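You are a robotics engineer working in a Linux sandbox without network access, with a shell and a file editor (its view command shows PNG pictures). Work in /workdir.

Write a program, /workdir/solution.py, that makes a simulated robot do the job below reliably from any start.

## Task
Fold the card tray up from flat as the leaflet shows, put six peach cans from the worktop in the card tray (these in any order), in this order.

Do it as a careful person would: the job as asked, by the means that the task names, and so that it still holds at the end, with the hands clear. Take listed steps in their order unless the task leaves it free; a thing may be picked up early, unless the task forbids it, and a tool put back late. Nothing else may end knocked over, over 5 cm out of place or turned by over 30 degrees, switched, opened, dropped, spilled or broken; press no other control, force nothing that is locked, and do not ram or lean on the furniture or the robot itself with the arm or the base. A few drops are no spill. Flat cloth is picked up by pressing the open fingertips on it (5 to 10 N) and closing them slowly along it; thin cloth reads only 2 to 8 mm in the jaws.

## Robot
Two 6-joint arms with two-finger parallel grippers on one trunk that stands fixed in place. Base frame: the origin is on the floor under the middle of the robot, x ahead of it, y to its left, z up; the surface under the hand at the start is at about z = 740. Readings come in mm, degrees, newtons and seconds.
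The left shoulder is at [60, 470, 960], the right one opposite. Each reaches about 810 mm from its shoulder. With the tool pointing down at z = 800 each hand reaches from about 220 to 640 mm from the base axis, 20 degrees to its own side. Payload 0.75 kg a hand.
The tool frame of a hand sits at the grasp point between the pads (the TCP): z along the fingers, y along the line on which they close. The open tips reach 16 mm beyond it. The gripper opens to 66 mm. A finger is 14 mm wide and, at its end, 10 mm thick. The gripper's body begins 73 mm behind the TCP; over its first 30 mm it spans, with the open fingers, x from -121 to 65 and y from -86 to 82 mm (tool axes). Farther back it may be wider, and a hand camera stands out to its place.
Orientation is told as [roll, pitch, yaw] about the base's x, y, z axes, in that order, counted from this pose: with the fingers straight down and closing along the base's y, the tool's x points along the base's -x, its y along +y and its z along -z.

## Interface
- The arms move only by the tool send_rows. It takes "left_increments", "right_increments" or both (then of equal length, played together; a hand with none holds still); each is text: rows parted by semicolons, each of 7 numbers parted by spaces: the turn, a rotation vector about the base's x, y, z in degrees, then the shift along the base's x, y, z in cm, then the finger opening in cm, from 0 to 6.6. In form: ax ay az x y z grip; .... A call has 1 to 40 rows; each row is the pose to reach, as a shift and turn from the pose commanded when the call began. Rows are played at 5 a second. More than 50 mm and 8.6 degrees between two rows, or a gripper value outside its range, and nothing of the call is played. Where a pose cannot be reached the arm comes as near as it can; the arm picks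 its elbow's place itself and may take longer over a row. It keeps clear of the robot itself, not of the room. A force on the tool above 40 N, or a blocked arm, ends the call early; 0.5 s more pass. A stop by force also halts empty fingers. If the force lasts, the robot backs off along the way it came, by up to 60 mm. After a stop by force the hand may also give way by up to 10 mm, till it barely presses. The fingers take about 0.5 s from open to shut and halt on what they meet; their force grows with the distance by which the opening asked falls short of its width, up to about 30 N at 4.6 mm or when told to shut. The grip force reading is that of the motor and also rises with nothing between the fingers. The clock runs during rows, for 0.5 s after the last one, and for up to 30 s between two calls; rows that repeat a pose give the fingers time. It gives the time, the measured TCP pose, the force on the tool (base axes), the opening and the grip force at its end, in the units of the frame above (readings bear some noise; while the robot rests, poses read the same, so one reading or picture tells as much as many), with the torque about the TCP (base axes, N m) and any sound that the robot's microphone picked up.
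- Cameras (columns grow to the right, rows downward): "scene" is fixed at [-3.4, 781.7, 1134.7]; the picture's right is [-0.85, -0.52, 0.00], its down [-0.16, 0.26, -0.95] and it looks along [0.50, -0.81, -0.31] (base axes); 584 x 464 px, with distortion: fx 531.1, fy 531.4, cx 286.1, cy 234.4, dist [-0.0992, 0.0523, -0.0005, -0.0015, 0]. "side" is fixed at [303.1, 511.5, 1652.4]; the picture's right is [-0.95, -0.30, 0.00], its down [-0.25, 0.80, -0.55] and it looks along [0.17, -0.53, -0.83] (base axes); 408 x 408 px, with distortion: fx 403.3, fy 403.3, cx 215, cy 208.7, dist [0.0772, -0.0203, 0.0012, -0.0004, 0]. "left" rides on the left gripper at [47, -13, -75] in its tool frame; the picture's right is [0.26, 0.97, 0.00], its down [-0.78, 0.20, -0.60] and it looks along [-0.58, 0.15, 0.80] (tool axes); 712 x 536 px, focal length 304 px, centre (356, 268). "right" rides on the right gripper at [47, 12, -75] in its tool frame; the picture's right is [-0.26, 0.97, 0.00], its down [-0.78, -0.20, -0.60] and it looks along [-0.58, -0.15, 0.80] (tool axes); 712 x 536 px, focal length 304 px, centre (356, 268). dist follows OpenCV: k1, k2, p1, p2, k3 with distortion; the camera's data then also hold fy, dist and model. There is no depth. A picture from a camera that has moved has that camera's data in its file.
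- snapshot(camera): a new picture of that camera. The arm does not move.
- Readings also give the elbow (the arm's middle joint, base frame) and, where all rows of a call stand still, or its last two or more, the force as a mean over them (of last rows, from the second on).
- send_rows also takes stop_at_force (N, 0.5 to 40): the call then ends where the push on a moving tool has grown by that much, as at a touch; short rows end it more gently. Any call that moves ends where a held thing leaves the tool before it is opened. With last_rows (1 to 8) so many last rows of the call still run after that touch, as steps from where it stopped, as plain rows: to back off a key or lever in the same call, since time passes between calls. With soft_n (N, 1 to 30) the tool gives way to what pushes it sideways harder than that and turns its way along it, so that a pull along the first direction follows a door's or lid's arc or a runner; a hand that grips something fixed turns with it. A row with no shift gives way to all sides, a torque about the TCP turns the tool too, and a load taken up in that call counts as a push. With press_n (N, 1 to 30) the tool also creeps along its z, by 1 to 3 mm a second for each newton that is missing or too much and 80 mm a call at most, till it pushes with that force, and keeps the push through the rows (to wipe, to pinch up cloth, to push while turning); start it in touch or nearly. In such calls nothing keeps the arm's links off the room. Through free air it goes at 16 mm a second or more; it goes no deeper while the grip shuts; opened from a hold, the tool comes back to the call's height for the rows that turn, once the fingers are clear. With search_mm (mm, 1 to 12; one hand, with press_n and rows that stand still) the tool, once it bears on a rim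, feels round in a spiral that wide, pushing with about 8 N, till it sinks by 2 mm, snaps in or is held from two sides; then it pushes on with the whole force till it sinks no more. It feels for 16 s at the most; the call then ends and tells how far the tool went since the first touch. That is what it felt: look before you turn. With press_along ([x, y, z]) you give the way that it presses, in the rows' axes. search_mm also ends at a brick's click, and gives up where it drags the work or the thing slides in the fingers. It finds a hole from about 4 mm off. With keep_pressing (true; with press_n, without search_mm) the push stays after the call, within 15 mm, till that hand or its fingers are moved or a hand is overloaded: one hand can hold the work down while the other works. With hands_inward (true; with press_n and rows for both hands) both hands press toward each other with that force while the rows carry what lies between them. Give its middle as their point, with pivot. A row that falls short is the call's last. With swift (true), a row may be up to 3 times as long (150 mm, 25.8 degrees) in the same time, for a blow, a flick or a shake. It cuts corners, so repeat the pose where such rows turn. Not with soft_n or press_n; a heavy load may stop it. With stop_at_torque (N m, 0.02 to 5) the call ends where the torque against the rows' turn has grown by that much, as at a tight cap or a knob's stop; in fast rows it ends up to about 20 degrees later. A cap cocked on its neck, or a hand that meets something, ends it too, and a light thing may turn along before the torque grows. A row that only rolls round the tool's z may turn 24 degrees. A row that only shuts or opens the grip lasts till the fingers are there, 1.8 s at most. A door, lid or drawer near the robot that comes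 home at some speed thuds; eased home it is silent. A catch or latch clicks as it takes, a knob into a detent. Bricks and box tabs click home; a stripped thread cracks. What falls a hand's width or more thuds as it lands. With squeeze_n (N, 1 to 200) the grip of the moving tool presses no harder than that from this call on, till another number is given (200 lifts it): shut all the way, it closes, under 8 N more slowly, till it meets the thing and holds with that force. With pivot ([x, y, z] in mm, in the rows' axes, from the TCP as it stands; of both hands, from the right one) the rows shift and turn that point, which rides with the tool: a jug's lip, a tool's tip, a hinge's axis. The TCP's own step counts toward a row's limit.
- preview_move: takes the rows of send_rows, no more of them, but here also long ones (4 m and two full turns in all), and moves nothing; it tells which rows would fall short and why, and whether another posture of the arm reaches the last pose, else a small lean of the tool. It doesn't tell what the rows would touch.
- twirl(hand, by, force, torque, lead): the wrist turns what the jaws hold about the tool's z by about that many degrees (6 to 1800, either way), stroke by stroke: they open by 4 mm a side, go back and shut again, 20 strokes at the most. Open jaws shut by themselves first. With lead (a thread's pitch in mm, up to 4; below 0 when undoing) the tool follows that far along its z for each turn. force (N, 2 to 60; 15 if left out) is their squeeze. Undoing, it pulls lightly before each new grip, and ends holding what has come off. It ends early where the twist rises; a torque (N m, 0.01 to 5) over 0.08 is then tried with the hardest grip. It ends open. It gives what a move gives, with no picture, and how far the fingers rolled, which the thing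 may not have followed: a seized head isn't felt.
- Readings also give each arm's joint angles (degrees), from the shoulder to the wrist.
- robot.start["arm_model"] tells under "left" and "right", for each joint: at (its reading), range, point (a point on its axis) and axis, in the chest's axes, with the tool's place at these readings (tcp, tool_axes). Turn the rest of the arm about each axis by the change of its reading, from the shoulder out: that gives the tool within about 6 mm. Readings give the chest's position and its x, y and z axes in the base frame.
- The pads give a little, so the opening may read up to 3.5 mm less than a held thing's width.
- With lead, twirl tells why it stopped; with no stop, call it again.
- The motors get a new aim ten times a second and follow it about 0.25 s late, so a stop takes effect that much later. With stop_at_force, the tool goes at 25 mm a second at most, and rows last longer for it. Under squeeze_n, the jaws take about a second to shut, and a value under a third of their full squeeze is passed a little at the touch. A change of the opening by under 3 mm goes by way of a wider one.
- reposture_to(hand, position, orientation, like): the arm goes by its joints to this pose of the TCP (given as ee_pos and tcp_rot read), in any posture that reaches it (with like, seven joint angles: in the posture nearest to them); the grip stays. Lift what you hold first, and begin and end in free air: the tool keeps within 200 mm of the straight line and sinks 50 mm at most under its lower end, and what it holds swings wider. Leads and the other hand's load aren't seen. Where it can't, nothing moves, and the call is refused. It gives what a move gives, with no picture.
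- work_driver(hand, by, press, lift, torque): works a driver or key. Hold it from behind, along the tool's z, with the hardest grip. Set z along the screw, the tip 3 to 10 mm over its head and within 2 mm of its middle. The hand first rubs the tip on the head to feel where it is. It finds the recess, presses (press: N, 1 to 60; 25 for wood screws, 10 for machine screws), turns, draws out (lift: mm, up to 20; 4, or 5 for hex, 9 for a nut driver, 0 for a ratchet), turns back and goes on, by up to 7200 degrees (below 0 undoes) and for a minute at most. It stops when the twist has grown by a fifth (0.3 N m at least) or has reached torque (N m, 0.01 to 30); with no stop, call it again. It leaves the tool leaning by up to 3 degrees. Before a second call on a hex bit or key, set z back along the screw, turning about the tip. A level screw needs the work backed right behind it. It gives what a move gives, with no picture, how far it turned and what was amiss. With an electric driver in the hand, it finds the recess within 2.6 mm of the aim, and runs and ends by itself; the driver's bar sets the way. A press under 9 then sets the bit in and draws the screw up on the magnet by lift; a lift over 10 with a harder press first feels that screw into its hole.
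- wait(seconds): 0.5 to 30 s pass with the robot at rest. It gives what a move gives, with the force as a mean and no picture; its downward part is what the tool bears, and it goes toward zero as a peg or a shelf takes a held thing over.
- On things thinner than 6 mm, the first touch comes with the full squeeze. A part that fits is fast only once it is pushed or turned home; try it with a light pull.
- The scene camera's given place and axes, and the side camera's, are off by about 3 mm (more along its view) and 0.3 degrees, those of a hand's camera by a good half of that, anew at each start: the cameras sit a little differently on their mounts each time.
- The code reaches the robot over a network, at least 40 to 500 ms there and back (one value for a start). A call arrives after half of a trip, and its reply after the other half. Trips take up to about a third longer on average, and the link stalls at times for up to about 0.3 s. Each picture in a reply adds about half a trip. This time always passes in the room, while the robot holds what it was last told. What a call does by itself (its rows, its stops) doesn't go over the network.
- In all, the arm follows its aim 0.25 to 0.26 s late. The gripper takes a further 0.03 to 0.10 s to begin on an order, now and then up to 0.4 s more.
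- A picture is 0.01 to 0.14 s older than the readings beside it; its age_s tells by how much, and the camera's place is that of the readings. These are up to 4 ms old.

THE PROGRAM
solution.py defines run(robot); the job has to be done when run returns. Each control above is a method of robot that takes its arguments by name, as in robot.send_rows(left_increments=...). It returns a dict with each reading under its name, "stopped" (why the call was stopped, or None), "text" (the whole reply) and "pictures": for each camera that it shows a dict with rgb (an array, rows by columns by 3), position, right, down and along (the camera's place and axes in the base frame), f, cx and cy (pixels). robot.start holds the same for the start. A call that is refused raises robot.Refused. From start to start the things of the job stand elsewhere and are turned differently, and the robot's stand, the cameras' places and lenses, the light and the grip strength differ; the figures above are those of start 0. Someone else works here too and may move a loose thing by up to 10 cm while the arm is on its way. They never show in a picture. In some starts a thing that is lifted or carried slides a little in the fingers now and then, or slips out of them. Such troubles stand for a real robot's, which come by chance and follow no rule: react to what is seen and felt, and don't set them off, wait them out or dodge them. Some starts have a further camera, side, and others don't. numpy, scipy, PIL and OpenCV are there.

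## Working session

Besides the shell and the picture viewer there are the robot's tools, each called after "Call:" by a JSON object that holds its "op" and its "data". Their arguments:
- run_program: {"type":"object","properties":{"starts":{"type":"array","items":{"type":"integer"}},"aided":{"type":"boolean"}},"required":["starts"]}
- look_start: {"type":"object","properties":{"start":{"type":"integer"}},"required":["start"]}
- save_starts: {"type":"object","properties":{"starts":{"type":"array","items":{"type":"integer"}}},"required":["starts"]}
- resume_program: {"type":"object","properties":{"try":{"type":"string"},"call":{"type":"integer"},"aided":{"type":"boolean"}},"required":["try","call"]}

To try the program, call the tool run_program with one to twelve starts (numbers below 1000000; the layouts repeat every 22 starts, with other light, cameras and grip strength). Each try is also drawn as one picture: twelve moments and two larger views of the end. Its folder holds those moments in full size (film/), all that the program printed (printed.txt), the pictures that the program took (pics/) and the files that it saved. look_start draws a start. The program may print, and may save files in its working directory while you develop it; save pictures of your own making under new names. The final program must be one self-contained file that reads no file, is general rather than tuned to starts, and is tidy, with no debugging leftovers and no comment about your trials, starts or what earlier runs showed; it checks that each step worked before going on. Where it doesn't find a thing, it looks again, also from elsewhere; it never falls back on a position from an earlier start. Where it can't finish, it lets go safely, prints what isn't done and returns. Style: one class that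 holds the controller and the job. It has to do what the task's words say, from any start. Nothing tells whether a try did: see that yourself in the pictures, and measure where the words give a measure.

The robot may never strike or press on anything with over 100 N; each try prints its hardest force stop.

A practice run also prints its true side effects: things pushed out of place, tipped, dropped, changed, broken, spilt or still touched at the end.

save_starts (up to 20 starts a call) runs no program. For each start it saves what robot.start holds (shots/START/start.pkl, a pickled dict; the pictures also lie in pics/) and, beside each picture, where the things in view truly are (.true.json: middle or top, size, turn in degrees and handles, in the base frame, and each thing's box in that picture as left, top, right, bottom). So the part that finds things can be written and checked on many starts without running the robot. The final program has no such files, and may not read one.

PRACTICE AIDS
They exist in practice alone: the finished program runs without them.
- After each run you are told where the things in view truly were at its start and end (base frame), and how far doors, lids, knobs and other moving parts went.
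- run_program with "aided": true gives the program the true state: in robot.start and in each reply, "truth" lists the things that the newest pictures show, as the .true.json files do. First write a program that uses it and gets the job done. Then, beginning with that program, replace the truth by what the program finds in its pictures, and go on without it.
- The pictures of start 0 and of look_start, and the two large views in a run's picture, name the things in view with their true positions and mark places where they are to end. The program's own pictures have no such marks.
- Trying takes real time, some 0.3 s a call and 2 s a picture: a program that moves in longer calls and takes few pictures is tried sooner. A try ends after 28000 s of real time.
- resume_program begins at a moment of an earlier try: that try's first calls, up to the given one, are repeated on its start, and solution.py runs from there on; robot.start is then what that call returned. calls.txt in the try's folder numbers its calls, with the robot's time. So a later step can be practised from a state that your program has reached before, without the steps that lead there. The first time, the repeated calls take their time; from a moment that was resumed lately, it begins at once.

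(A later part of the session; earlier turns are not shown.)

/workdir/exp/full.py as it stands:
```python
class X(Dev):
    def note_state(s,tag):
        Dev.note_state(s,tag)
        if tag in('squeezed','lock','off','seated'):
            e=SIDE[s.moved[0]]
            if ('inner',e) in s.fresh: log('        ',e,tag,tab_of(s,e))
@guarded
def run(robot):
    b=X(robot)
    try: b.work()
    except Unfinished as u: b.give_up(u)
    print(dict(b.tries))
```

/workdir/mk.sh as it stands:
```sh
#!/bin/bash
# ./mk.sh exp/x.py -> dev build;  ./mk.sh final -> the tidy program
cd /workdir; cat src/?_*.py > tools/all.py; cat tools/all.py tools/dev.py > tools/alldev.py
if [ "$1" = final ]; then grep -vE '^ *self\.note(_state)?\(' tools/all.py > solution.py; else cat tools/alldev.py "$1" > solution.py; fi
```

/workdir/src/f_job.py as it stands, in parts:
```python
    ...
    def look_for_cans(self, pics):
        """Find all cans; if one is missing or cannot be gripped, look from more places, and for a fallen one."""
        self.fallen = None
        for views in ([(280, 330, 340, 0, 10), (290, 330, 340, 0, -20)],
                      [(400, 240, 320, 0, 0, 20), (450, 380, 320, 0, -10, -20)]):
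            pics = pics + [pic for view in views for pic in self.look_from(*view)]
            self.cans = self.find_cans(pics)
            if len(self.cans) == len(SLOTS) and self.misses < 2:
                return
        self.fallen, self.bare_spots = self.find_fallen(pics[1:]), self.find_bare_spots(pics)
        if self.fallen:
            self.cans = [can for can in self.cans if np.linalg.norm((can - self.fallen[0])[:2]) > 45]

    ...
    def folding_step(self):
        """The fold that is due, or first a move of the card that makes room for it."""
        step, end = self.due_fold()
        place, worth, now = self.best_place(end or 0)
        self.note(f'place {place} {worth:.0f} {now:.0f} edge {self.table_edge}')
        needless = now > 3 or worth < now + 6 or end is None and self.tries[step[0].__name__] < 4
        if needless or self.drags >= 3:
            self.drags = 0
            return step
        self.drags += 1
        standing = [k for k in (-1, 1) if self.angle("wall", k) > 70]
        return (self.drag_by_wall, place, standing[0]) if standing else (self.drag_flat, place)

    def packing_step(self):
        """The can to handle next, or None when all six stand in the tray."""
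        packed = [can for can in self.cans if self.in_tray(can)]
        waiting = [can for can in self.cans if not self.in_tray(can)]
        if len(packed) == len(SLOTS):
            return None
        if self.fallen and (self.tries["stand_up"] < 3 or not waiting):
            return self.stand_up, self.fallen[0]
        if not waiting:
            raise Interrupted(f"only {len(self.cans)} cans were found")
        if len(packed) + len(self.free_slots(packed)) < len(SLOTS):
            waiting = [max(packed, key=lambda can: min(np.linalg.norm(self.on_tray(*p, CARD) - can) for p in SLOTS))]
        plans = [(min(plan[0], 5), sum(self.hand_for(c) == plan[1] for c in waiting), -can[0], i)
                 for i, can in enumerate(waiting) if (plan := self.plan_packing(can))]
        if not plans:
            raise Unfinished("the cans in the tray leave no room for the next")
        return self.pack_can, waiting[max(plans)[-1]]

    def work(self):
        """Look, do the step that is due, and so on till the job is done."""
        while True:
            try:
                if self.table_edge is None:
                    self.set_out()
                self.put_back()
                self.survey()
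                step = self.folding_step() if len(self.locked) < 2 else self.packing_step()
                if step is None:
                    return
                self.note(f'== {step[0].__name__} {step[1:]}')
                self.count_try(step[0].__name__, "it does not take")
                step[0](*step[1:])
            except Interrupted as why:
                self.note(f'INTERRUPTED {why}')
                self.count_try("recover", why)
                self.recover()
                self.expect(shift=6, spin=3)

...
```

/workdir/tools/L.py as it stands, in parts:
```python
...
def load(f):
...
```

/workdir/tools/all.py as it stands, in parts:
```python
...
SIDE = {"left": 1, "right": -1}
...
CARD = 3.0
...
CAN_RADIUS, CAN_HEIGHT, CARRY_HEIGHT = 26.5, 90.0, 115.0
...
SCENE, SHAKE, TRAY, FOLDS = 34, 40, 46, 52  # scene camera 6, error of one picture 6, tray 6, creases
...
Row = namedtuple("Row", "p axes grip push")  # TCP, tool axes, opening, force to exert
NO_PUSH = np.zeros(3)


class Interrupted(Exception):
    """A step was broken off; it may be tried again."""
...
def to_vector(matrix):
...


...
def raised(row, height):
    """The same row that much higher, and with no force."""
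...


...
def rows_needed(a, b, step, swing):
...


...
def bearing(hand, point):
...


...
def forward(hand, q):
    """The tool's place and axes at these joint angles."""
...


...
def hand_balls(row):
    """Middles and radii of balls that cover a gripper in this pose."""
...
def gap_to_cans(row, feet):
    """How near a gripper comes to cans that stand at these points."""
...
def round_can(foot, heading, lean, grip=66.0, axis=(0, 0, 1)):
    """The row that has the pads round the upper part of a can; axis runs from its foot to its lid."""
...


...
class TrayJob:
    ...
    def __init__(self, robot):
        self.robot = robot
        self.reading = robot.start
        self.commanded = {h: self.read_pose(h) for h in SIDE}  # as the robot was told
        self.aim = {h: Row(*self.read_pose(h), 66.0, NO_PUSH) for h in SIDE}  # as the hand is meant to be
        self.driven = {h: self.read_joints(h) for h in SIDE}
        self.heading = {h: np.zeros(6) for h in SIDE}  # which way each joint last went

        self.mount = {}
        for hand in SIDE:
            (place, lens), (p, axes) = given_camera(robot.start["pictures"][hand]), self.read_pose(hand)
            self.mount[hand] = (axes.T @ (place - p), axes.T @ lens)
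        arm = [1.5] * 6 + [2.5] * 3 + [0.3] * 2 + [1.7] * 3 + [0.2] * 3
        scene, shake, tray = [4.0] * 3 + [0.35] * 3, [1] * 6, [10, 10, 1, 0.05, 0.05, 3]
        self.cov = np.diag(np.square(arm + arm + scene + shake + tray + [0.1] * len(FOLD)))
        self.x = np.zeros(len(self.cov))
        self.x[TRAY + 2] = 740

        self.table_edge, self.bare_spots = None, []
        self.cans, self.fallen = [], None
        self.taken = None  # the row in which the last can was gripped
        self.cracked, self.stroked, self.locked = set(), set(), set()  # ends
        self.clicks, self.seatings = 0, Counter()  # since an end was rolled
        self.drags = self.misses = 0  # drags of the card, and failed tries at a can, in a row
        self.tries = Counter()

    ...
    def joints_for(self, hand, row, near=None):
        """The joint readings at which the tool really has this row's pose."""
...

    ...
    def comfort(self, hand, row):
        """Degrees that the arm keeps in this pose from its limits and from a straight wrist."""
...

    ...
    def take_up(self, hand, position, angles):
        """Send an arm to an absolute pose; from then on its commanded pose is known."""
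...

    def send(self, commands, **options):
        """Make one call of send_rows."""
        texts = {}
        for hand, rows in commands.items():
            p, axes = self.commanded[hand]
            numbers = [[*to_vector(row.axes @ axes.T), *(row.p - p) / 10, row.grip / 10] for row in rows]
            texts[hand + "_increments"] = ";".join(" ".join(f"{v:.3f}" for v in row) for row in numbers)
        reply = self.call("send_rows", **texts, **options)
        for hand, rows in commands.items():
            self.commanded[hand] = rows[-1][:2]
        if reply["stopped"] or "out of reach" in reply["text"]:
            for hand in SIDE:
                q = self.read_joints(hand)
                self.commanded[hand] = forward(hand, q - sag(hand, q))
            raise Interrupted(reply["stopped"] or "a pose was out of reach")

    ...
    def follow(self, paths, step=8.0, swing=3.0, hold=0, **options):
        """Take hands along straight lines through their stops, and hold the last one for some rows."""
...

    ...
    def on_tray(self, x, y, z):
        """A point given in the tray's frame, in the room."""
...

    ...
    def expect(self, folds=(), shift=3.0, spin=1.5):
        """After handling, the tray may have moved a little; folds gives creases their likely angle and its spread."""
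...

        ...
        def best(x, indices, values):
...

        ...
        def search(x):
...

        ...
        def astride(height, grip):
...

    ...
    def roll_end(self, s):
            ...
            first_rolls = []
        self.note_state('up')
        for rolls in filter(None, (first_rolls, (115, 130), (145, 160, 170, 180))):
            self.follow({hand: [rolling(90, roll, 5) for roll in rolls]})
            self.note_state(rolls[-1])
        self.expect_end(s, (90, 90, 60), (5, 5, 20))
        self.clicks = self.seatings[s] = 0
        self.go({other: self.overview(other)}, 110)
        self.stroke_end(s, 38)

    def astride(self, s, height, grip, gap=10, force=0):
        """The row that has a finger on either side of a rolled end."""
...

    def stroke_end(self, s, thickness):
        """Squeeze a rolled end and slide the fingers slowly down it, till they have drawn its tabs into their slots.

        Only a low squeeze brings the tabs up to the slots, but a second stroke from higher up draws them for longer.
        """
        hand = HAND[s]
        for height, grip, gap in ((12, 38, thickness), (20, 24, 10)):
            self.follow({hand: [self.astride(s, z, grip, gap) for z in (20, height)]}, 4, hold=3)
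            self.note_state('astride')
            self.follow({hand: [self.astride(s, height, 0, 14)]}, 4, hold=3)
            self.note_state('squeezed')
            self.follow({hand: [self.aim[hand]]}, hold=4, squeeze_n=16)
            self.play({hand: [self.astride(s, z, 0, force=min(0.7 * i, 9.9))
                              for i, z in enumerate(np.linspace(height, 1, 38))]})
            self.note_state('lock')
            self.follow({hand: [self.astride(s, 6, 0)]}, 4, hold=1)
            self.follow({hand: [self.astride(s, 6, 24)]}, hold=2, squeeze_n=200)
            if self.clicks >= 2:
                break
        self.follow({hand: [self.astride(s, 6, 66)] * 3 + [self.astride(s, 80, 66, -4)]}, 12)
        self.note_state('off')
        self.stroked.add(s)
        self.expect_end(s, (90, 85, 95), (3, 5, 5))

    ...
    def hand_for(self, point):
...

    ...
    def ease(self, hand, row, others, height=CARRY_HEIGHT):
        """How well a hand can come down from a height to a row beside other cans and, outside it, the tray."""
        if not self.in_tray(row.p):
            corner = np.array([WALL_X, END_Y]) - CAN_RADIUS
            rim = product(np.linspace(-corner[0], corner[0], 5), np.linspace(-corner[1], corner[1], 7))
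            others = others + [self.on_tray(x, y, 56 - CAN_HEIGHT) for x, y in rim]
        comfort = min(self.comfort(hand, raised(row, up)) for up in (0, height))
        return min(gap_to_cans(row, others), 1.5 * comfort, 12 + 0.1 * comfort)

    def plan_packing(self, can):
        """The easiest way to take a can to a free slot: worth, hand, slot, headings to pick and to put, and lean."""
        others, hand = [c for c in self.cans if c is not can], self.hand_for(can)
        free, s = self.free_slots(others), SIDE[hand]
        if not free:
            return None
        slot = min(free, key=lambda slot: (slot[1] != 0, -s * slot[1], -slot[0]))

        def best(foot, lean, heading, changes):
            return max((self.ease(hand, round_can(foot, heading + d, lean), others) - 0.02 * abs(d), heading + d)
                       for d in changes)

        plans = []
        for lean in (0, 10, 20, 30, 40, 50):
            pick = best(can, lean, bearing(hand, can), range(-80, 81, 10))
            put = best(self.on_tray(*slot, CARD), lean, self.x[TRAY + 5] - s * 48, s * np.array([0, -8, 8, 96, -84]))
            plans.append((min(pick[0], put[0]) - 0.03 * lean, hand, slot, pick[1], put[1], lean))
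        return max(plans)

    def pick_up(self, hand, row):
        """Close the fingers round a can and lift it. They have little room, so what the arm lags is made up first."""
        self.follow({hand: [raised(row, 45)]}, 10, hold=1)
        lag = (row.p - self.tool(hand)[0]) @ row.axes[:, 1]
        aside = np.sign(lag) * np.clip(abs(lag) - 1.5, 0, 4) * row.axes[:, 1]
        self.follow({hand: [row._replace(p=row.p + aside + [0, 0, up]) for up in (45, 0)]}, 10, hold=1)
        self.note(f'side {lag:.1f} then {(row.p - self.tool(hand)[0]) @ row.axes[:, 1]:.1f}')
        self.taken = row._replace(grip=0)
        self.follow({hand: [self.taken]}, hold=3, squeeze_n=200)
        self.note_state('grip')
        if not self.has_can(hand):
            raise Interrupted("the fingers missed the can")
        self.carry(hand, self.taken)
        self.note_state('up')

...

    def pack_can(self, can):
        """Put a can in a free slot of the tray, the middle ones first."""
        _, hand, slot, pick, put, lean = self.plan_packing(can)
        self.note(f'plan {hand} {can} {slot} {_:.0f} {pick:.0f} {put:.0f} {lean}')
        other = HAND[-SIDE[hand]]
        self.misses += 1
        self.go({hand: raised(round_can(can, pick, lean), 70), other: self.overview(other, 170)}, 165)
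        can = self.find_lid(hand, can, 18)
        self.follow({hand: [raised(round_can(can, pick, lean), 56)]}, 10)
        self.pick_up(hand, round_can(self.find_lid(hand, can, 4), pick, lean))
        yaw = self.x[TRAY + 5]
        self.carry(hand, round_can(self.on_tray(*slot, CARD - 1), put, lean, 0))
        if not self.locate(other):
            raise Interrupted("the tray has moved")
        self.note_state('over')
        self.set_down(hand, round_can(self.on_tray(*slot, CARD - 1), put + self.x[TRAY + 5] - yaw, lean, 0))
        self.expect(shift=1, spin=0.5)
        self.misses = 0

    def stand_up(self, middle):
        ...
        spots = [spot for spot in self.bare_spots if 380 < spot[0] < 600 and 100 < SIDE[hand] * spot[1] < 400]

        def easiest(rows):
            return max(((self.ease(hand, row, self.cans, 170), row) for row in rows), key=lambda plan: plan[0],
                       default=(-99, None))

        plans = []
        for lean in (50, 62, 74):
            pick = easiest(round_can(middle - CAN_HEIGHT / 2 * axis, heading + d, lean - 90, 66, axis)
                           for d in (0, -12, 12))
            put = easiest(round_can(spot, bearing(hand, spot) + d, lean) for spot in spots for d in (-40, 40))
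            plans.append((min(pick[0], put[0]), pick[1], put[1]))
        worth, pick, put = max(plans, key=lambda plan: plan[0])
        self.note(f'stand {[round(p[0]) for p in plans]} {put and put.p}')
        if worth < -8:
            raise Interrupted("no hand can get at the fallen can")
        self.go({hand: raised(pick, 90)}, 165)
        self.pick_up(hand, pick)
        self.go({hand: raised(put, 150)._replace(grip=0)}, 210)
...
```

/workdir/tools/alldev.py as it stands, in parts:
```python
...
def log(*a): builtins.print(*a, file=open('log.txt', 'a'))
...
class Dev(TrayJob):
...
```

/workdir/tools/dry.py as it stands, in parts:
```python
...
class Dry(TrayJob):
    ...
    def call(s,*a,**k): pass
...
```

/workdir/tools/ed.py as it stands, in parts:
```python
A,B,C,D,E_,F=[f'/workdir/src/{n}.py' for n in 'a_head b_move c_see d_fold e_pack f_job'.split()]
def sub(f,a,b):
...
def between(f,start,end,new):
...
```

```bash
cd /workdir; cat > tools/t_roll.py <<'E'
import sys,re,glob
for d in sorted(sum([glob.glob(f'/workdir/runs/{a}*') for a in sys.argv[1:]],[])):
    try: L=open(d+'/log.txt').read().split('\n')
    except: continue
    st={}; out=None; n=0
    for l in L:
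        w=l.split()
        if len(w)<2: continue
        for m in re.finditer(r'\b([OTIW])([+-])(-?\d+)(?:/(-?\d+))?',l):
            if m[4] is not None: st[m[1]+m[2]]=int(m[4])
            elif '|' in l: st[m[1]+m[2]]=int(m[3])
        if w[1]=='==' and w[2]=='roll_end':
            e='-' if '-1' in w[3] else '+'; out=f"{d.split('/')[-1][:3]}_{d[-3:]}{e} W{st.get('W+')},{st.get('W-')}"; seen=set(); n+=1
        elif out and w[1] in('130','180','astride','squeezed','lock') and w[1] not in seen:
            seen.add(w[1]); m=re.search(r'[lr]\(-?\d+,(-?\d+),(-?\d+)\) lag\(-?\d+,(-?\d+),(-?\d+)\) F\d+ g(\d+)',l)
            out+=f" |{w[1][:3]} {abs(int(m[1]))},{m[2]} g{m[5]} {st['O'+e]}/{st['T'+e]}/{st['I'+e]}"
            if w[1]=='lock':
                if n<=2: print(out)
                out=None
E
python3 tools/t_roll.py 065 068
```

```text
065_133+ W87,84 |130 99,28 g39 88/98/35 |180 105,26 g18 88/96/65 |ast 92,15 g38 88/91/54 |squ 104,16 g9 90/70/110 |loc 105,12 g9 90/81/100
065_133- W87,89 |130 98,30 g38 88/99/33 |180 103,27 g18 88/96/64 |ast 93,14 g38 88/92/53 |squ 105,15 g8 90/71/109 |loc 107,12 g9 90/80/100
065_137+ W84,88 |130 99,29 g39 88/98/34 |180 105,27 g18 88/98/62 |ast 93,14 g41 88/92/51 |squ 106,17 g9 90/71/109 |loc 108,12 g9 90/80/100
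065_137- W86,89 |130 99,30 g39 88/99/33 |180 105,27 g18 88/97/63 |ast 93,13 g41 88/90/53 |squ 107,13 g8 90/71/109 |loc 108,10 g9 90/80/100
065_140- W82,83 |130 99,28 g39 88/98/35 |180 106,25 g19 88/96/64 |ast 92,15 g38 88/92/53 |squ 105,16 g9 90/71/109 |loc 108,10 g9 90/80/100
065_140+ W86,89 |130 99,29 g39 88/99/34 |180 105,27 g18 88/99/62 |ast 92,14 g39 88/92/53 |squ 105,14 g9 90/70/110 |loc 106,12 g9 90/81/99
065_158- W81,88 |130 98,29 g39 88/98/36 |180 104,26 g19 88/97/63 |ast 93,15 g39 90/92/52 |squ 104,17 g8 90/70/110 |loc 106,14 g9 90/80/100
065_158+ W86,90 |130 99,29 g39 89/99/33 |180 106,27 g18 89/99/61 |ast 91,17 g36 89/92/51 |squ 104,20 g12 89/70/106 |loc 106,15 g9 89/80/100
068_143- W83,89 |130 98,29 g39 88/98/36 |180 104,27 g18 88/98/63 |ast 93,17 g38 88/92/52 |squ 104,18 g8 90/70/110 |loc 106,16 g9 90/80/100
068_143+ W86,91 |130 99,30 g39 88/99/33 |180 106,29 g18 88/99/62 |ast 94,17 g38 90/92/51 |squ 105,16 g9 90/70/110 |loc 106,14 g9 90/81/100
068_144- W83,84 |130 99,29 g38 88/98/34 |180 106,27 g18 88/98/62 |ast 93,16 g38 90/93/50 |squ 103,17 g8 90/70/110 |loc 106,15 g9 90/80/100
068_144+ W86,91 |130 99,30 g39 88/99/33 |180 105,28 g18 88/97/63 |ast 94,17 g38 88/92/52 |squ 106,17 g8 90/71/109 |loc 107,14 g9 90/80/100
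068_145+ W86,84 |130 99,30 g38 88/98/34 |180 106,28 g18 88/98/63 |ast 94,15 g38 88/93/51 |squ 105,15 g9 90/71/109 |loc 106,12 g9 90/80/100
068_145- W86,90 |130 99,27 g39 88/98/38 |180 104,26 g19 88/98/62 |ast 95,13 g38 90/94/52 |squ 104,17 g8 90/71/109 |loc 107,10 g9 90/80/100
068_146- W83,84 |130 98,28 g39 89/98/34 |180 105,26 g18 89/97/63 |ast 94,12 g41 89/90/56 |squ 107,10 g8 89/70/110 |loc 109,8 g9 89/80/100
068_146+ W86,90 |130 99,28 g39 88/98/36 |180 105,26 g18 88/98/63 |ast 94,14 g38 88/93/52 |squ 105,14 g8 90/70/110 |loc 107,13 g9 90/80/100
068_147- W78,85 |130 100,31 g39 88/98/34 |180 106,28 g18 88/98/62 |ast 93,15 g38 90/92/52 |squ 104,17 g8 90/69/111 |loc 106,15 g9 90/81/100
068_147+ W85,89 |130 99,30 g39 89/99/33 |180 105,28 g18 89/99/61 |ast 93,17 g38 89/94/50 |squ 104,15 g9 89/70/110 |loc 106,14 g9 89/81/100
068_148- W83,85 |130 98,28 g39 88/98/36 |180 105,26 g18 88/93/68 |ast 93,14 g38 90/89/57 |squ 107,13 g8 90/71/110 |loc 108,11 g9 90/80/100
068_148+ W86,90 |130 99,30 g39 88/99/33 |180 105,28 g18 88/97/62 |ast 94,17 g38 90/92/51 |squ 104,16 g8 90/71/109 |loc 106,14 g9 90/80/100
068_149- W86,89 |130 98,28 g39 88/98/36 |180 104,27 g18 88/98/62 |ast 94,12 g47 84/33/102 |squ 106,13 g40 86/4/131 |loc 115,3 g9 90/60/119
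068_149- W86,89 |130 101,34 g35 84/42/94 |180 108,28 g10 90/60/117 |ast 93,14 g38 86/49/98 |squ 107,12 g8 90/58/121 |loc 110,8 g8 90/62/118
068_150+ W86,84 |130 99,30 g39 88/98/33 |180 105,28 g18 88/98/62 |ast 91,16 g38 88/93/51 |squ 104,15 g9 90/70/110 |loc 106,13 g9 90/80/100
068_150- W86,90 |130 98,30 g39 88/99/34 |180 104,28 g18 88/99/62 |ast 93,15 g38 90/93/52 |squ 102,15 g8 90/71/109 |loc 104,14 g9 90/81/100
```

```bash
cd /workdir
cat > exp/prev.py <<'E'
@guarded
def run(robot):
    b=Dev(robot); rng=np.random.default_rng(1); out=[]
    for h,s in SIDE.items(): b.take_up(h,[290,260*s,1020],[0,0,0])
    while len(out)<260:
        h=['left','right'][len(out)%2]; s=SIDE[h]
        can=np.array([rng.uniform(215,320),s*rng.uniform(100,480),740.])
        hd=bearing(h,can)+rng.uniform(-80,80); lean=rng.choice([0,10,20,30,40,50])
        row=round_can(can,hd,lean)
        if min(b.comfort(h,raised(row,u)) for u in (0,115))<3: continue
        p,axes=b.commanded[h]
        rows=[raised(row,160),raised(row,80),row]
        txt=";".join(" ".join(f"{v:.3f}" for v in [*to_vector(r.axes@axes.T),*(r.p-p)/10,6.6]) for r in rows)
        r=robot.preview_move(**{h+'_increments':txt})
        out.append((h,can,hd,lean,r['text']))
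    pickle.dump(out,open('prev.pkl','wb'))
E
./mk.sh exp/prev.py
```

```text
(no output)
```

Call:
{"op": "run_program", "data": {"starts": [0]}}

```text
start 0: the program ran to its end; ended at 19 s after 262 calls; force stops 0; side effects: none; picture: runs/069_start0/film.png
truly, at the start (base frame, mm): card tray middle [486.0, -35.0, 741.0], turned -98.0 degrees; peach can middle [584.0, -306.0, 785.0], turned -161.0 degrees; card tray inside top [490.0, -36.0, 743.0], turned -98.0 degrees; peach can middle [546.0, 298.0, 785.0], turned -38.0 degrees; peach can middle [375.0, 328.0, 785.0], turned -143.0 degrees; peach can middle [364.0, -350.0, 785.0], turned -95.0 degrees; peach can middle [437.0, -324.0, 785.0], turned -88.0 degrees; peach can middle [462.0, 326.0, 785.0], turned -83.0 degrees; card tray left front ear middle [406.0, 122.0, 741.0], turned to 0.0 degrees (shut 90.0, open 0.0); card tray left wall top middle [510.0, 133.0, 741.0], turned to 0.0 degrees (shut 90.0, open 0.0); card tray left inner wall middle [514.0, 162.0, 741.0], turned to 0.0 degrees (shut 90.0, open 0.0); card tray left outer wall middle [506.0, 104.0, 741.0], turned to 0.0 degrees (shut 90.0, open 0.0); card tray front wall middle [384.0, -20.0, 741.0], turned to 0.0 degrees (shut 90.0, open 0.0); card tray left back ear middle [607.0, 93.0, 741.0], turned to 0.0 degrees (shut 90.0, open 0.0); card tray right front ear middle [365.0, -163.0, 741.0], turned to 0.0 degrees (shut 90.0, open 0.0); card tray back wall middle [588.0, -50.0, 741.0], turned to 0.0 degrees (shut 90.0, open 0.0)
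truly, at the end (base frame, mm): card tray middle [486.0, -35.0, 741.0], turned -98.0 degrees; peach can middle [584.0, -306.0, 785.0], turned -161.0 degrees; card tray inside top [490.0, -36.0, 743.0], turned -98.0 degrees; peach can middle [546.0, 298.0, 785.0], turned -38.0 degrees; peach can middle [375.0, 328.0, 785.0], turned -143.0 degrees; peach can middle [364.0, -350.0, 785.0], turned -95.0 degrees; peach can middle [437.0, -324.0, 785.0], turned -88.0 degrees; peach can middle [462.0, 326.0, 785.0], turned -83.0 degrees; card tray right front ear middle [365.0, -163.0, 741.0], turned to 0.0 degrees (shut 90.0, open 0.0); card tray right inner wall middle [458.0, -232.0, 741.0], turned to 0.0 degrees (shut 90.0, open 0.0); card tray left front ear middle [406.0, 122.0, 741.0], turned to 0.0 degrees (shut 90.0, open 0.0); card tray right wall top middle [462.0, -203.0, 741.0], turned to 0.0 degrees (shut 90.0, open 0.0); card tray right outer wall middle [466.0, -174.0, 741.0], turned to 0.0 degrees (shut 90.0, open 0.0); card tray left inner wall middle [514.0, 162.0, 741.0], turned to 0.0 degrees (shut 90.0, open 0.0); card tray left wall top middle [510.0, 133.0, 741.0], turned to 0.0 degrees (shut 90.0, open 0.0); card tray front wall middle [384.0, -20.0, 741.0], turned to 0.0 degrees (shut 90.0, open 0.0)
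truly, parts that move: card tray left front ear turns from 90 (shut) to 0 (open) degrees: 0 at the start, 0 to 0 on the way, 0 at the end; card tray left wall top turns from 90 (shut) to 0 (open) degrees: 0 at the start, 0 to 0 on the way, 0 at the end; card tray left inner wall turns from 90 (shut) to 0 (open) degrees: 0 at the start, 0 to 0 on the way, 0 at the end; card tray left outer wall turns from 90 (shut) to 0 (open) degrees: 0 at the start, 0 to 0 on the way, 0 at the end; card tray front wall turns from 90 (shut) to 0 (open) degrees: 0 at the start, 0 to 0 on the way, 0 at the end; card tray left back ear turns from 90 (shut) to 0 (open) degrees: 0 at the start, 0 to 0 on the way, 0 at the end; card tray right front ear turns from 90 (shut) to 0 (open) degrees: 0 at the start, 0 to 0 on the way, 0 at the end; card tray back wall turns from 90 (shut) to 0 (open) degrees: 0 at the start, 0 to 0 on the way, 0 at the end
```

```bash
cd /workdir/tools; cat L.py; cat > t_prev.py <<'E'
import pickle,re,collections
exec(open('all.py').read())
out=pickle.load(open('../runs/069_start0/prev.pkl','rb'))
print(collections.Counter(re.sub(r'[\d.]+','#',o[4])[:230] for o in out).most_common(5))
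def gap(row,X=160,Z=833):
    m,r=hand_balls(row); d=np.maximum(np.c_[m[:,0]-X,m[:,2]-Z],0); return (np.linalg.norm(d,axis=1)-r).min()
R=[]
for h,can,hd,lean,t in out:
    row=round_can(can,hd,lean); g=gap(row); body='body' in t
    m=re.findall(r'short by ([\d.]+) mm',t)
    R.append((g,body,can[0],can[1],hd,lean,m))
for r in sorted(R,key=lambda r:r[0])[:45]: print('%.0f %s x%.0f y%.0f h%.0f l%d %s'%r)
print([round(r[0]) for r in R if r[1]])
E
python3 t_prev.py
```

```text
import sys,glob,pickle,os; sys.path.insert(0,'/workdir/tools')
from alldev import *
def rundir(r): return sorted(glob.glob('/workdir/runs/*'))[-1] if r=='L' else sorted(glob.glob(f'/workdir/runs/{r}*'))[-1] if '_' not in r else f'/workdir/runs/{r}'
def num(f): return int(os.path.basename(f)[4:].split('_')[0])
def snaps(r): return sorted(glob.glob(rundir(r)+'/snap*.pkl'),key=num)
def rgb(d): return d['pic']['rgb'] if 'rgb' in d['pic'] else cv2.imdecode(d['jpg'],1)
def job(d):
    j=Dev.__new__(Dev); keep=np.arange(len(d['x'])); keep=np.delete(keep,range(40,46)) if len(keep)>FOLDS+len(FOLD) else keep; j.x=d['x'][keep]; j.cov=d['cov'].astype(float)[np.ix_(keep,keep)]; j.mount=d['mount']; j.reading=d['rd']; j.truth=d['truth']; j.fresh=d['fresh']; j.flip=d.get('flip',1); j.n=0; return j
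def load(f):
    d=pickle.load(open(f,'rb')); j=job(d); p=dict(d['pic'],rgb=rgb(d)); return j.prepare(p['name'],p),d
def bright(im): return (255*(im[...,::-1]/255.)**.65).astype(np.uint8).copy()
def sheet(ims,cols):
    ims=list(ims)
    while len(ims)%cols: ims.append(ims[0]*0)
    cv2.imwrite('/workdir/v/a.png',np.vstack([np.hstack(ims[i:i+cols]) for i in range(0,len(ims),cols)]))
[('every row is in reach', 186), ("left hand would fall short: row # (row #: the arm would meet the robot's body; short by # mm and # degrees; no clear posture reaches the last pose from here; it does with the tool turned by [-#, #, -#] degrees about the base axes)", 16), ("right hand would fall short: row # (row #: the arm would meet the robot's body; short by # mm and # degrees; no clear posture reaches the last pose from here; it does with the tool turned by [-#, #, -#] degrees about the base axes", 10), ("right hand would fall short: row # (row #: the arm would meet the robot's body; short by # mm and # degrees; no clear posture reaches the last pose from here; it does with the tool turned by [-#, #, #] degrees about the base axes)", 9), ("left hand would fall short: row # (row #: the arm would meet the robot's body; short by # mm and # degrees; no clear posture reaches the last pose from here; it does with the tool turned by [#, #, -#] degrees about the base axes)", 8)]
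-32 True x229 y401 h6 l50 ['69.0']
-32 True x227 y-269 h-12 l50 ['27.0']
-32 True x231 y176 h-36 l50 ['27.0']
-28 True x243 y-173 h37 l50 ['27.0']
-18 True x251 y-307 h-8 l40 ['11.0']
-18 True x243 y-210 h-9 l40 ['11.0']
-18 True x225 y-466 h42 l40 ['23.0']
-18 True x234 y-338 h-11 l40 ['38.0']
-18 True x220 y414 h31 l40 ['28.0']
-18 True x220 y-461 h-44 l40 ['45.0']
-17 True x244 y284 h32 l40 ['11.0']
-16 True x232 y388 h-56 l50 ['23.0']
-16 True x236 y476 h43 l40 ['29.0']
-15 True x240 y226 h-41 l40 ['16.0']
-8 True x278 y251 h19 l50 ['26.0']
-7 True x253 y-133 h39 l40 ['11.0']
-5 True x286 y124 h-3 l50 ['26.0']
-5 True x221 y-336 h60 l30 ['37.0']
-4 True x216 y343 h-82 l0 ['41.0']
-4 True x248 y381 h-46 l40 ['60.0']
-4 True x217 y414 h-90 l10 ['58.0']
-4 True x217 y-215 h99 l40 ['43.0']
-3 False x234 y-251 h-27 l30 []
-3 True x218 y407 h24 l30 ['4.0']
-3 False x238 y-225 h-6 l30 []
-2 True x244 y-370 h-17 l30 ['28.0']
-2 True x237 y-389 h-30 l30 ['45.0']
-2 True x245 y-397 h-18 l30 ['35.0']
-2 True x219 y169 h-96 l20 ['39.0']
-1 True x273 y261 h22 l40 ['4.0']
-0 True x218 y-164 h103 l20 ['40.0']
-0 True x221 y-419 h56 l20 ['59.0']
-0 True x222 y163 h-98 l40 ['20.0']
0 False x291 y-306 h-0 l50 []
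0 True x224 y219 h-96 l40 ['19.0']
1 True x242 y-390 h55 l40 ['54.0']
1 True x255 y475 h-14 l30 ['59.0']
1 True x221 y330 h-81 l0 ['39.0']
1 True x235 y-356 h44 l30 ['45.0']
1 True x225 y328 h-79 l20 ['15.0']
1 True x272 y437 h29 l40 ['33.0']
2 True x219 y-141 h67 l0 ['42.0']
2 True x220 y166 h-112 l0 ['10.0']
2 True x223 y286 h-94 l10 ['11.0']
2 True x240 y253 h-86 l50 ['13.0']
[21, -17, 24, 11, 9, -18, 1, 11, 2, -16, 6, -2, 1, 11, 2, 1, -18, 2, -4, -18, 5, -3, 13, 0, 11, -18, 13, -18, 7, 31, 4, 1, 7, -2, 7, 10, -1, -16, 17, -32, 0, 0, -7, 1, -2, 5, 33, -4, -32, 9, 4, -5, 5, 0, 10, 8, 11, -2, 2, -32, -28, -15, -4, 7, 24, 7, 14, 7, -18, 1, 2, -5, -8, -4]
```

```bash
cd /workdir/tools; cat ed.py; mkdir -p ../old/ctx9; cp ../src/*.py ../old/ctx9/; cat > e1.py <<'EOF'
from ed import *
between(B,'    def send(self, commands, **options):','        for hand, rows in commands.items():\n            self.commanded[hand] = rows[-1][:2]','''    def increments(self, commands):
        """The rows of each hand as the robot takes them."""
        texts = {}
        for hand, rows in commands.items():
            p, axes = self.commanded[hand]
            numbers = [[*to_vector(row.axes @ axes.T), *(row.p - p) / 10, row.grip / 10] for row in rows]
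            texts[hand + "_increments"] = ";".join(" ".join(f"{v:.3f}" for v in row) for row in numbers)
        return texts

    def clear_of_body(self, hand, row):
        """Ask the robot whether an arm can come down to a row, and a little nearer, without meeting its body."""
        joints = [self.joints_for(hand, row._replace(p=row.p + off)) for off in ([0, 0, 120], [-6, 0, -8])]
        if min(map(joint_room, joints)) < 0:
            return False
        rows = [Row(*forward(hand, q), row.grip, NO_PUSH) for q in joints]
        return "body" not in self.call("preview_move", **self.increments({hand: rows}))["text"]

    def send(self, commands, **options):
        """Make one call of send_rows."""
        reply = self.call("send_rows", **self.increments(commands), **options)
''')
sub(A,'''        self.drags = self.misses = 0  # drags of the card, and failed tries at a can, in a row
''','''        self.drags = 0  # of the card, since the last fold
        self.misses = []  # the rows of failed tries at a can, since the last one was packed
''')
sub(E_,'''        return min(gap_to_cans(row, others), 1.5 * comfort, 12 + 0.1 * comfort)
''','''        failures = sum(rows_needed(row, miss, 25, 25) == 1 for miss in self.misses)
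        return min(gap_to_cans(row, others), 1.5 * comfort, 12 + 0.1 * comfort) - 5 * failures
''')
between(E_,'        def best(foot, lean, heading, changes):','    def pick_up(','''        def rated(foot, lean, heading, changes):
            return [(self.ease(hand, round_can(foot, heading + d, lean), others) - 0.02 * abs(d), heading + d)
                    for d in changes]

        plans, turns = [], s * np.array([0, -8, 8, 96, -84])
        for lean in (0, 10, 20, 30, 40, 50):
            to_put, put = max(rated(self.on_tray(*slot, CARD), lean, self.x[TRAY + 5] - s * 48, turns))
            plans += [Plan(min(to_pick, to_put) + 0.01 * to_pick - 0.03 * lean, hand, slot, pick, put, lean)
                      for to_pick, pick in rated(can, lean, bearing(hand, can), range(-80, 81, 10))]
        return next((plan for plan in sorted(plans, reverse=True)
                     if self.clear_of_body(hand, round_can(can, plan.pick, plan.lean))), None)

''')
sub(E_,'''"""The easiest way to take a can to a free slot: worth, hand, slot, headings to pick and to put, and lean."""''','''"""The easiest way to take a can to a free slot, or None."""''')
sub(A,'NO_PUSH = np.zeros(3)\n','''Plan = namedtuple("Plan", "worth hand slot pick put lean")  # for a can; pick and put are headings of the hand
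NO_PUSH = np.zeros(3)
''')
sub(E_,'''    def pack_can(self, can):''','''    def pack_can(self, can, plan):''')
sub(E_,'''= self.plan_packing(can)
        self.note''','''= plan
        self.note''')
sub(E_,'        self.misses += 1\n','        self.misses.append(round_can(can, pick, lean))\n')
sub(E_,'''        self.expect(shift=1, spin=0.5)
        self.misses = 0''','''        self.expect(shift=1, spin=0.5)
        self.misses.clear()''')
sub(E_,'        self.misses = 0\n        above','        self.misses.clear()\n        above')
sub(E_,'''            pick = easiest(round_can(middle - CAN_HEIGHT / 2 * axis, heading + d, lean - 90, 66, axis)
                           for d in (0, -12, 12))
''','''            picks = (round_can(middle - CAN_HEIGHT / 2 * axis, heading + d, lean - 90, 66, axis) for d in (0, -12, 12))
            pick = easiest(row for row in picks if self.clear_of_body(hand, row))
''')
sub(F,'self.misses < 2','len(self.misses) < 2')
between(F,'        plans = [(min(plan[0], 5)','    def work(self)','''        choices = [(can, plan) for can in waiting if (plan := self.plan_packing(can))]
        if not choices:
            raise Interrupted("no hand can take the next can to a free slot")

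        def preference(choice):
            can, plan = choice
            return min(plan.worth, 5), sum(self.hand_for(other) == plan.hand for other in waiting), -can[0]

        return self.pack_can, *max(choices, key=preference)

''')
sub(D,'self.stroke_end(s, 38)','self.stroke_end(s, 30)')
sub(D,'''        for height, grip, gap in ((12, 38, thickness), (20, 24, 10)):
            self.follow({hand: [self.astride(s, z, grip, gap) for z in (20, height)]}, 4, hold=3)
''','''        for height, grip, gap in ((12, 30, thickness), (20, 24, 10)):
            self.follow({hand: [self.astride(s, z, grip, gap) for z in (22, 22, 22, 22, height)]}, 4, hold=3)
''')
EOF
python3 e1.py; cd ..; sed -i "s/self.note(f'== {step\[0\].__name__} {step\[1:\]}')/self.note(f'== {step[0].__name__} {step[1:2] if step[0] == self.pack_can else step[1:]}')/" src/f_job.py; grep -n "note(f'==" src/f_job.py; cat tools/dry.py | head -60; grep -n misses exp/*.py tools/*.py | grep -v all
```

```text
A,B,C,D,E_,F=[f'/workdir/src/{n}.py' for n in 'a_head b_move c_see d_fold e_pack f_job'.split()]
def sub(f,a,b):
    t=open(f).read(); assert t.count(a)==1,(f,a,t.count(a)); open(f,'w').write(t.replace(a,b))
def between(f,start,end,new):
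    t=open(f).read(); i=t.index(start); j=t.index(end,i) if end else len(t); open(f,'w').write(t[:i]+new+t[j:])
139:                self.note(f'== {step[0].__name__} {step[1:2] if step[0] == self.pack_can else step[1:]}')
import sys,os; sys.path.insert(0,'/workdir/tools')
from lay import *
np.set_printoptions(precision=0,suppress=True,linewidth=200)
class R: pass
EDGE={4:351,18:303,20:294,0:303,3:303,6:294,7:294,8:300,11:303,10:207,12:303,16:303}
class Dry(TrayJob):
    def raise_wall(s,k,h):
        TrayJob.raise_wall(s,k,h)
        for e in (1,-1): s.x[FOLD['ear',k,e]]=-45
        s.x[FOLD['wall',k]]=95 if k>0 else 88
    def folding_step(s):
        r=TrayJob.folding_step(s)
        return None if os.environ.get('FLAT') and r and 'drag' not in r[0].__name__ else r
    def note(s,t):
        if t.startswith('=='): s.step=t.split()[1]; s.drags+=0; s.dr+=[t.split('[')[1].split(']')[0]] if 'drag' in t else []
        if t.startswith('plan'): s.plans.append(t.split()[-4]+'/'+t.split()[-1])
    def note_state(s,t): pass
    def call(s,*a,**k): pass
    def locate(s,*a,**k): return [1]
    def tool(s,h): return s.aim[h][:2]
    def look_for_cans(s,p): pass
    def find_cans(s,p): return []
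    def find_lid(s,h,can,l): s.cans=[c for c in s.cans if c is not can]; s.held=h; return can
    def read_joints(s,h,pose=None): return s.driven[h] if hasattr(s,'driven') else TrayJob.read_joints(s,h)
    def count_try(s,name,why):
        if name=='recover': raise Unfinished(f'stop {why}')
        TrayJob.count_try(s,name,why)
    def has_can(s,h): return s.held==h
    def survey(s): s.step='survey'; TrayJob.survey(s)
    def play(s,paths,**o):
        g=s.least_gap(paths); c=min(gap_to_cans(r,s.cans) for rows in paths.values() for r in rows); m=min(s.comfort(h,r) for h,rows in paths.items() for r in rows)
        s.rec[s.step]=np.minimum(s.rec.get(s.step,999),[g,c,m])
        for h,rows in paths.items():
            s.commands_for(h,rows); s.aim[h]=rows[-1]; s.reading[h+'_grip_width']=60
        s.clicks=2
        if s.step=='pack_can' and s.held and rows[-1].grip==63: r=s.aim[s.held]; s.cans.append(np.append((r.p+9*r.axes[:,2])[:2],740)); s.held=None
for n in map(int,sys.argv[1:]) if sys.argv[1:] else range(22):
    r=R(); r.start=pickle.load(open(f'/workdir/shots/{n}/start.pkl','rb')); tr,cans=truth(n)
    j=Dry(r); j.x[PLACE]=tr; j.cans=[np.append(c,740.) for c in cans]; j.table_edge=EDGE.get(n,250); j.rec={}; j.dr=[]; j.plans=[]; j.held=None
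    for h,s in SIDE.items(): j.aim[h]=Row(np.array([290,260*s,1020.]),TOOL_DOWN,66,np.zeros(3)); j.driven[h]=inverse(h,*j.aim[h][:2])
    try:
        j.step='out'; x=np.clip(j.x[TRAY],380,450)-70
        for v in ((x,130,240,10),(x, 130, 140, 6, 0, 20), (x + 50, 150, 110, 27, 0, 90), (x + 10, 130, 100, 17, -6, -10),(280, 330, 340, 0, 10), (290, 330, 340, 0, -20),(400, 240, 320, 0, 0, 20), (450, 380, 320, 0, -10, -20)): j.go({h:j.viewing(h,*v) for h in SIDE},130)
        j.work(); e=''
    except Unfinished as u: e=f'FAIL {j.step} {u}'
    print(n,tr,j.table_edge,*j.dr,{k:v.round().astype(int).tolist() for k,v in j.rec.items() if (v<[3,5,6]).any()},*j.plans,e)
tools/e1.py:23:sub(A,'''        self.drags = self.misses = 0  # drags of the card, and failed tries at a can, in a row
tools/e1.py:25:        self.misses = []  # the rows of failed tries at a can, since the last one was packed
tools/e1.py:28:''','''        failures = sum(rows_needed(row, miss, 25, 25) == 1 for miss in self.misses)
tools/e1.py:52:sub(E_,'        self.misses += 1\n','        self.misses.append(round_can(can, pick, lean))\n')
tools/e1.py:54:        self.misses = 0''','''        self.expect(shift=1, spin=0.5)
tools/e1.py:55:        self.misses.clear()''')
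tools/e1.py:56:sub(E_,'        self.misses = 0\n        above','        self.misses.clear()\n        above')
tools/e1.py:62:sub(F,'self.misses < 2','len(self.misses) < 2')
```

```bash
cd /workdir; sed -i "s/    def call(s,\*a,\*\*k): pass/    def call(s,*a,**k): return {'text':''}/" tools/dry.py; ./mk.sh exp/full.py; cd tools; time python3 dry.py 16 17 4; sed -n 1,75p ../src/e_pack.py
```

```text
16 [438.  41. -42.] 303 414.,  15.,   0. 432.,   5.,   0. {'drag_flat': [78, 71, 4], 'raise_wall': [5, 99, 3]} 13/30 13/10 13/10 14/10 14/10 15/10 
17 [414.  36. -31.] 250 402.,  30.,   0. 396., -25.,   0. {'drag_flat': [91, 53, 3], 'raise_wall': [5, 41, 3]} 13/10 13/10 14/10 14/10 15/10 14/20 
4 [513. -46.   7.] 351 432.,   0.,   0. 432.,  10.,  -5. 432., -50.,   5. {'drag_flat': [74, 65, 1], 'raise_wall': [5, 117, 4]} 14/10 14/30 14/10 14/20 15/10 14/20 

    # ------------------------------------------------------------------ packing the cans

    def has_can(self, hand):
        return self.taken is not None and self.aim[hand].grip < 20 and self.opening(hand) > 40

    def hand_for(self, point):
        return HAND[1 if point[1] > self.x[TRAY + 1] else -1]

    def free_slots(self, cans):
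        return [slot for slot in SLOTS if all(np.linalg.norm((self.on_tray(*slot, 0) - c)[:2]) > 50 for c in cans)]

    def ease(self, hand, row, others, height=CARRY_HEIGHT):
        """How well a hand can come down from a height to a row beside other cans and, outside it, the tray."""
        if not self.in_tray(row.p):
            corner = np.array([WALL_X, END_Y]) - CAN_RADIUS
            rim = product(np.linspace(-corner[0], corner[0], 5), np.linspace(-corner[1], corner[1], 7))
            others = others + [self.on_tray(x, y, 56 - CAN_HEIGHT) for x, y in rim]
        comfort = min(self.comfort(hand, raised(row, up)) for up in (0, height))
        failures = sum(rows_needed(row, miss, 25, 25) == 1 for miss in self.misses)
        return min(gap_to_cans(row, others), 1.5 * comfort, 12 + 0.1 * comfort) - 5 * failures

    def plan_packing(self, can):
        """The easiest way to take a can to a free slot, or None."""
        others, hand = [c for c in self.cans if c is not can], self.hand_for(can)
        free, s = self.free_slots(others), SIDE[hand]
        if not free:
            return None
        slot = min(free, key=lambda slot: (slot[1] != 0, -s * slot[1], -slot[0]))

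        def rated(foot, lean, heading, changes):
            return [(self.ease(hand, round_can(foot, heading + d, lean), others) - 0.02 * abs(d), heading + d)
                    for d in changes]

        plans, turns = [], s * np.array([0, -8, 8, 96, -84])
        for lean in (0, 10, 20, 30, 40, 50):
            to_put, put = max(rated(self.on_tray(*slot, CARD), lean, self.x[TRAY + 5] - s * 48, turns))
            plans += [Plan(min(to_pick, to_put) + 0.01 * to_pick - 0.03 * lean, hand, slot, pick, put, lean)
                      for to_pick, pick in rated(can, lean, bearing(hand, can), range(-80, 81, 10))]
        return next((plan for plan in sorted(plans, reverse=True)
                     if self.clear_of_body(hand, round_can(can, plan.pick, plan.lean))), None)

    def pick_up(self, hand, row):
        """Close the fingers round a can and lift it. They have little room, so what the arm lags is made up first."""
        self.follow({hand: [raised(row, 45)]}, 10, hold=1)
        lag = (row.p - self.tool(hand)[0]) @ row.axes[:, 1]
        aside = np.sign(lag) * np.clip(abs(lag) - 1.5, 0, 4) * row.axes[:, 1]
        self.follow({hand: [row._replace(p=row.p + aside + [0, 0, up]) for up in (45, 0)]}, 10, hold=1)
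        self.note(f'side {lag:.1f} then {(row.p - self.tool(hand)[0]) @ row.axes[:, 1]:.1f}')
        self.taken = row._replace(grip=0)
        self.follow({hand: [self.taken]}, hold=3, squeeze_n=200)
        self.note_state('grip')
        if not self.has_can(hand):
            raise Interrupted("the fingers missed the can")
        self.carry(hand, self.taken)
        self.note_state('up')

    def carry(self, hand, row):
        """Take a held can to above a row."""
        self.follow({hand: [raised(row, CARRY_HEIGHT)._replace(push=CAN_WEIGHT)]}, 18, 6)
        if not self.has_can(hand):
            raise Interrupted("the can slipped")

    def set_down(self, hand, row):
        """Lower a held can by stages till it stands, and let go; one that stands too early is kept."""
        self.carry(hand, row)
        for up in (72, 36, 18, 9, 0):
            self.follow({hand: [raised(row, up)._replace(push=CAN_WEIGHT * (up > 0))]}, 12, hold=2)
            if self.tool(hand)[0][2] > self.aim[hand].p[2] + 8:
                break
        self.note_state(f'down {up}')
        if up > 20:
            self.carry(hand, row)
            raise Interrupted("something is in the can's way")
        opened = row._replace(p=np.append(row.p[:2], self.tool(hand)[0][2]), grip=63)
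real	0m44.676s
user	0m40.452s
sys	0m3.875s
```

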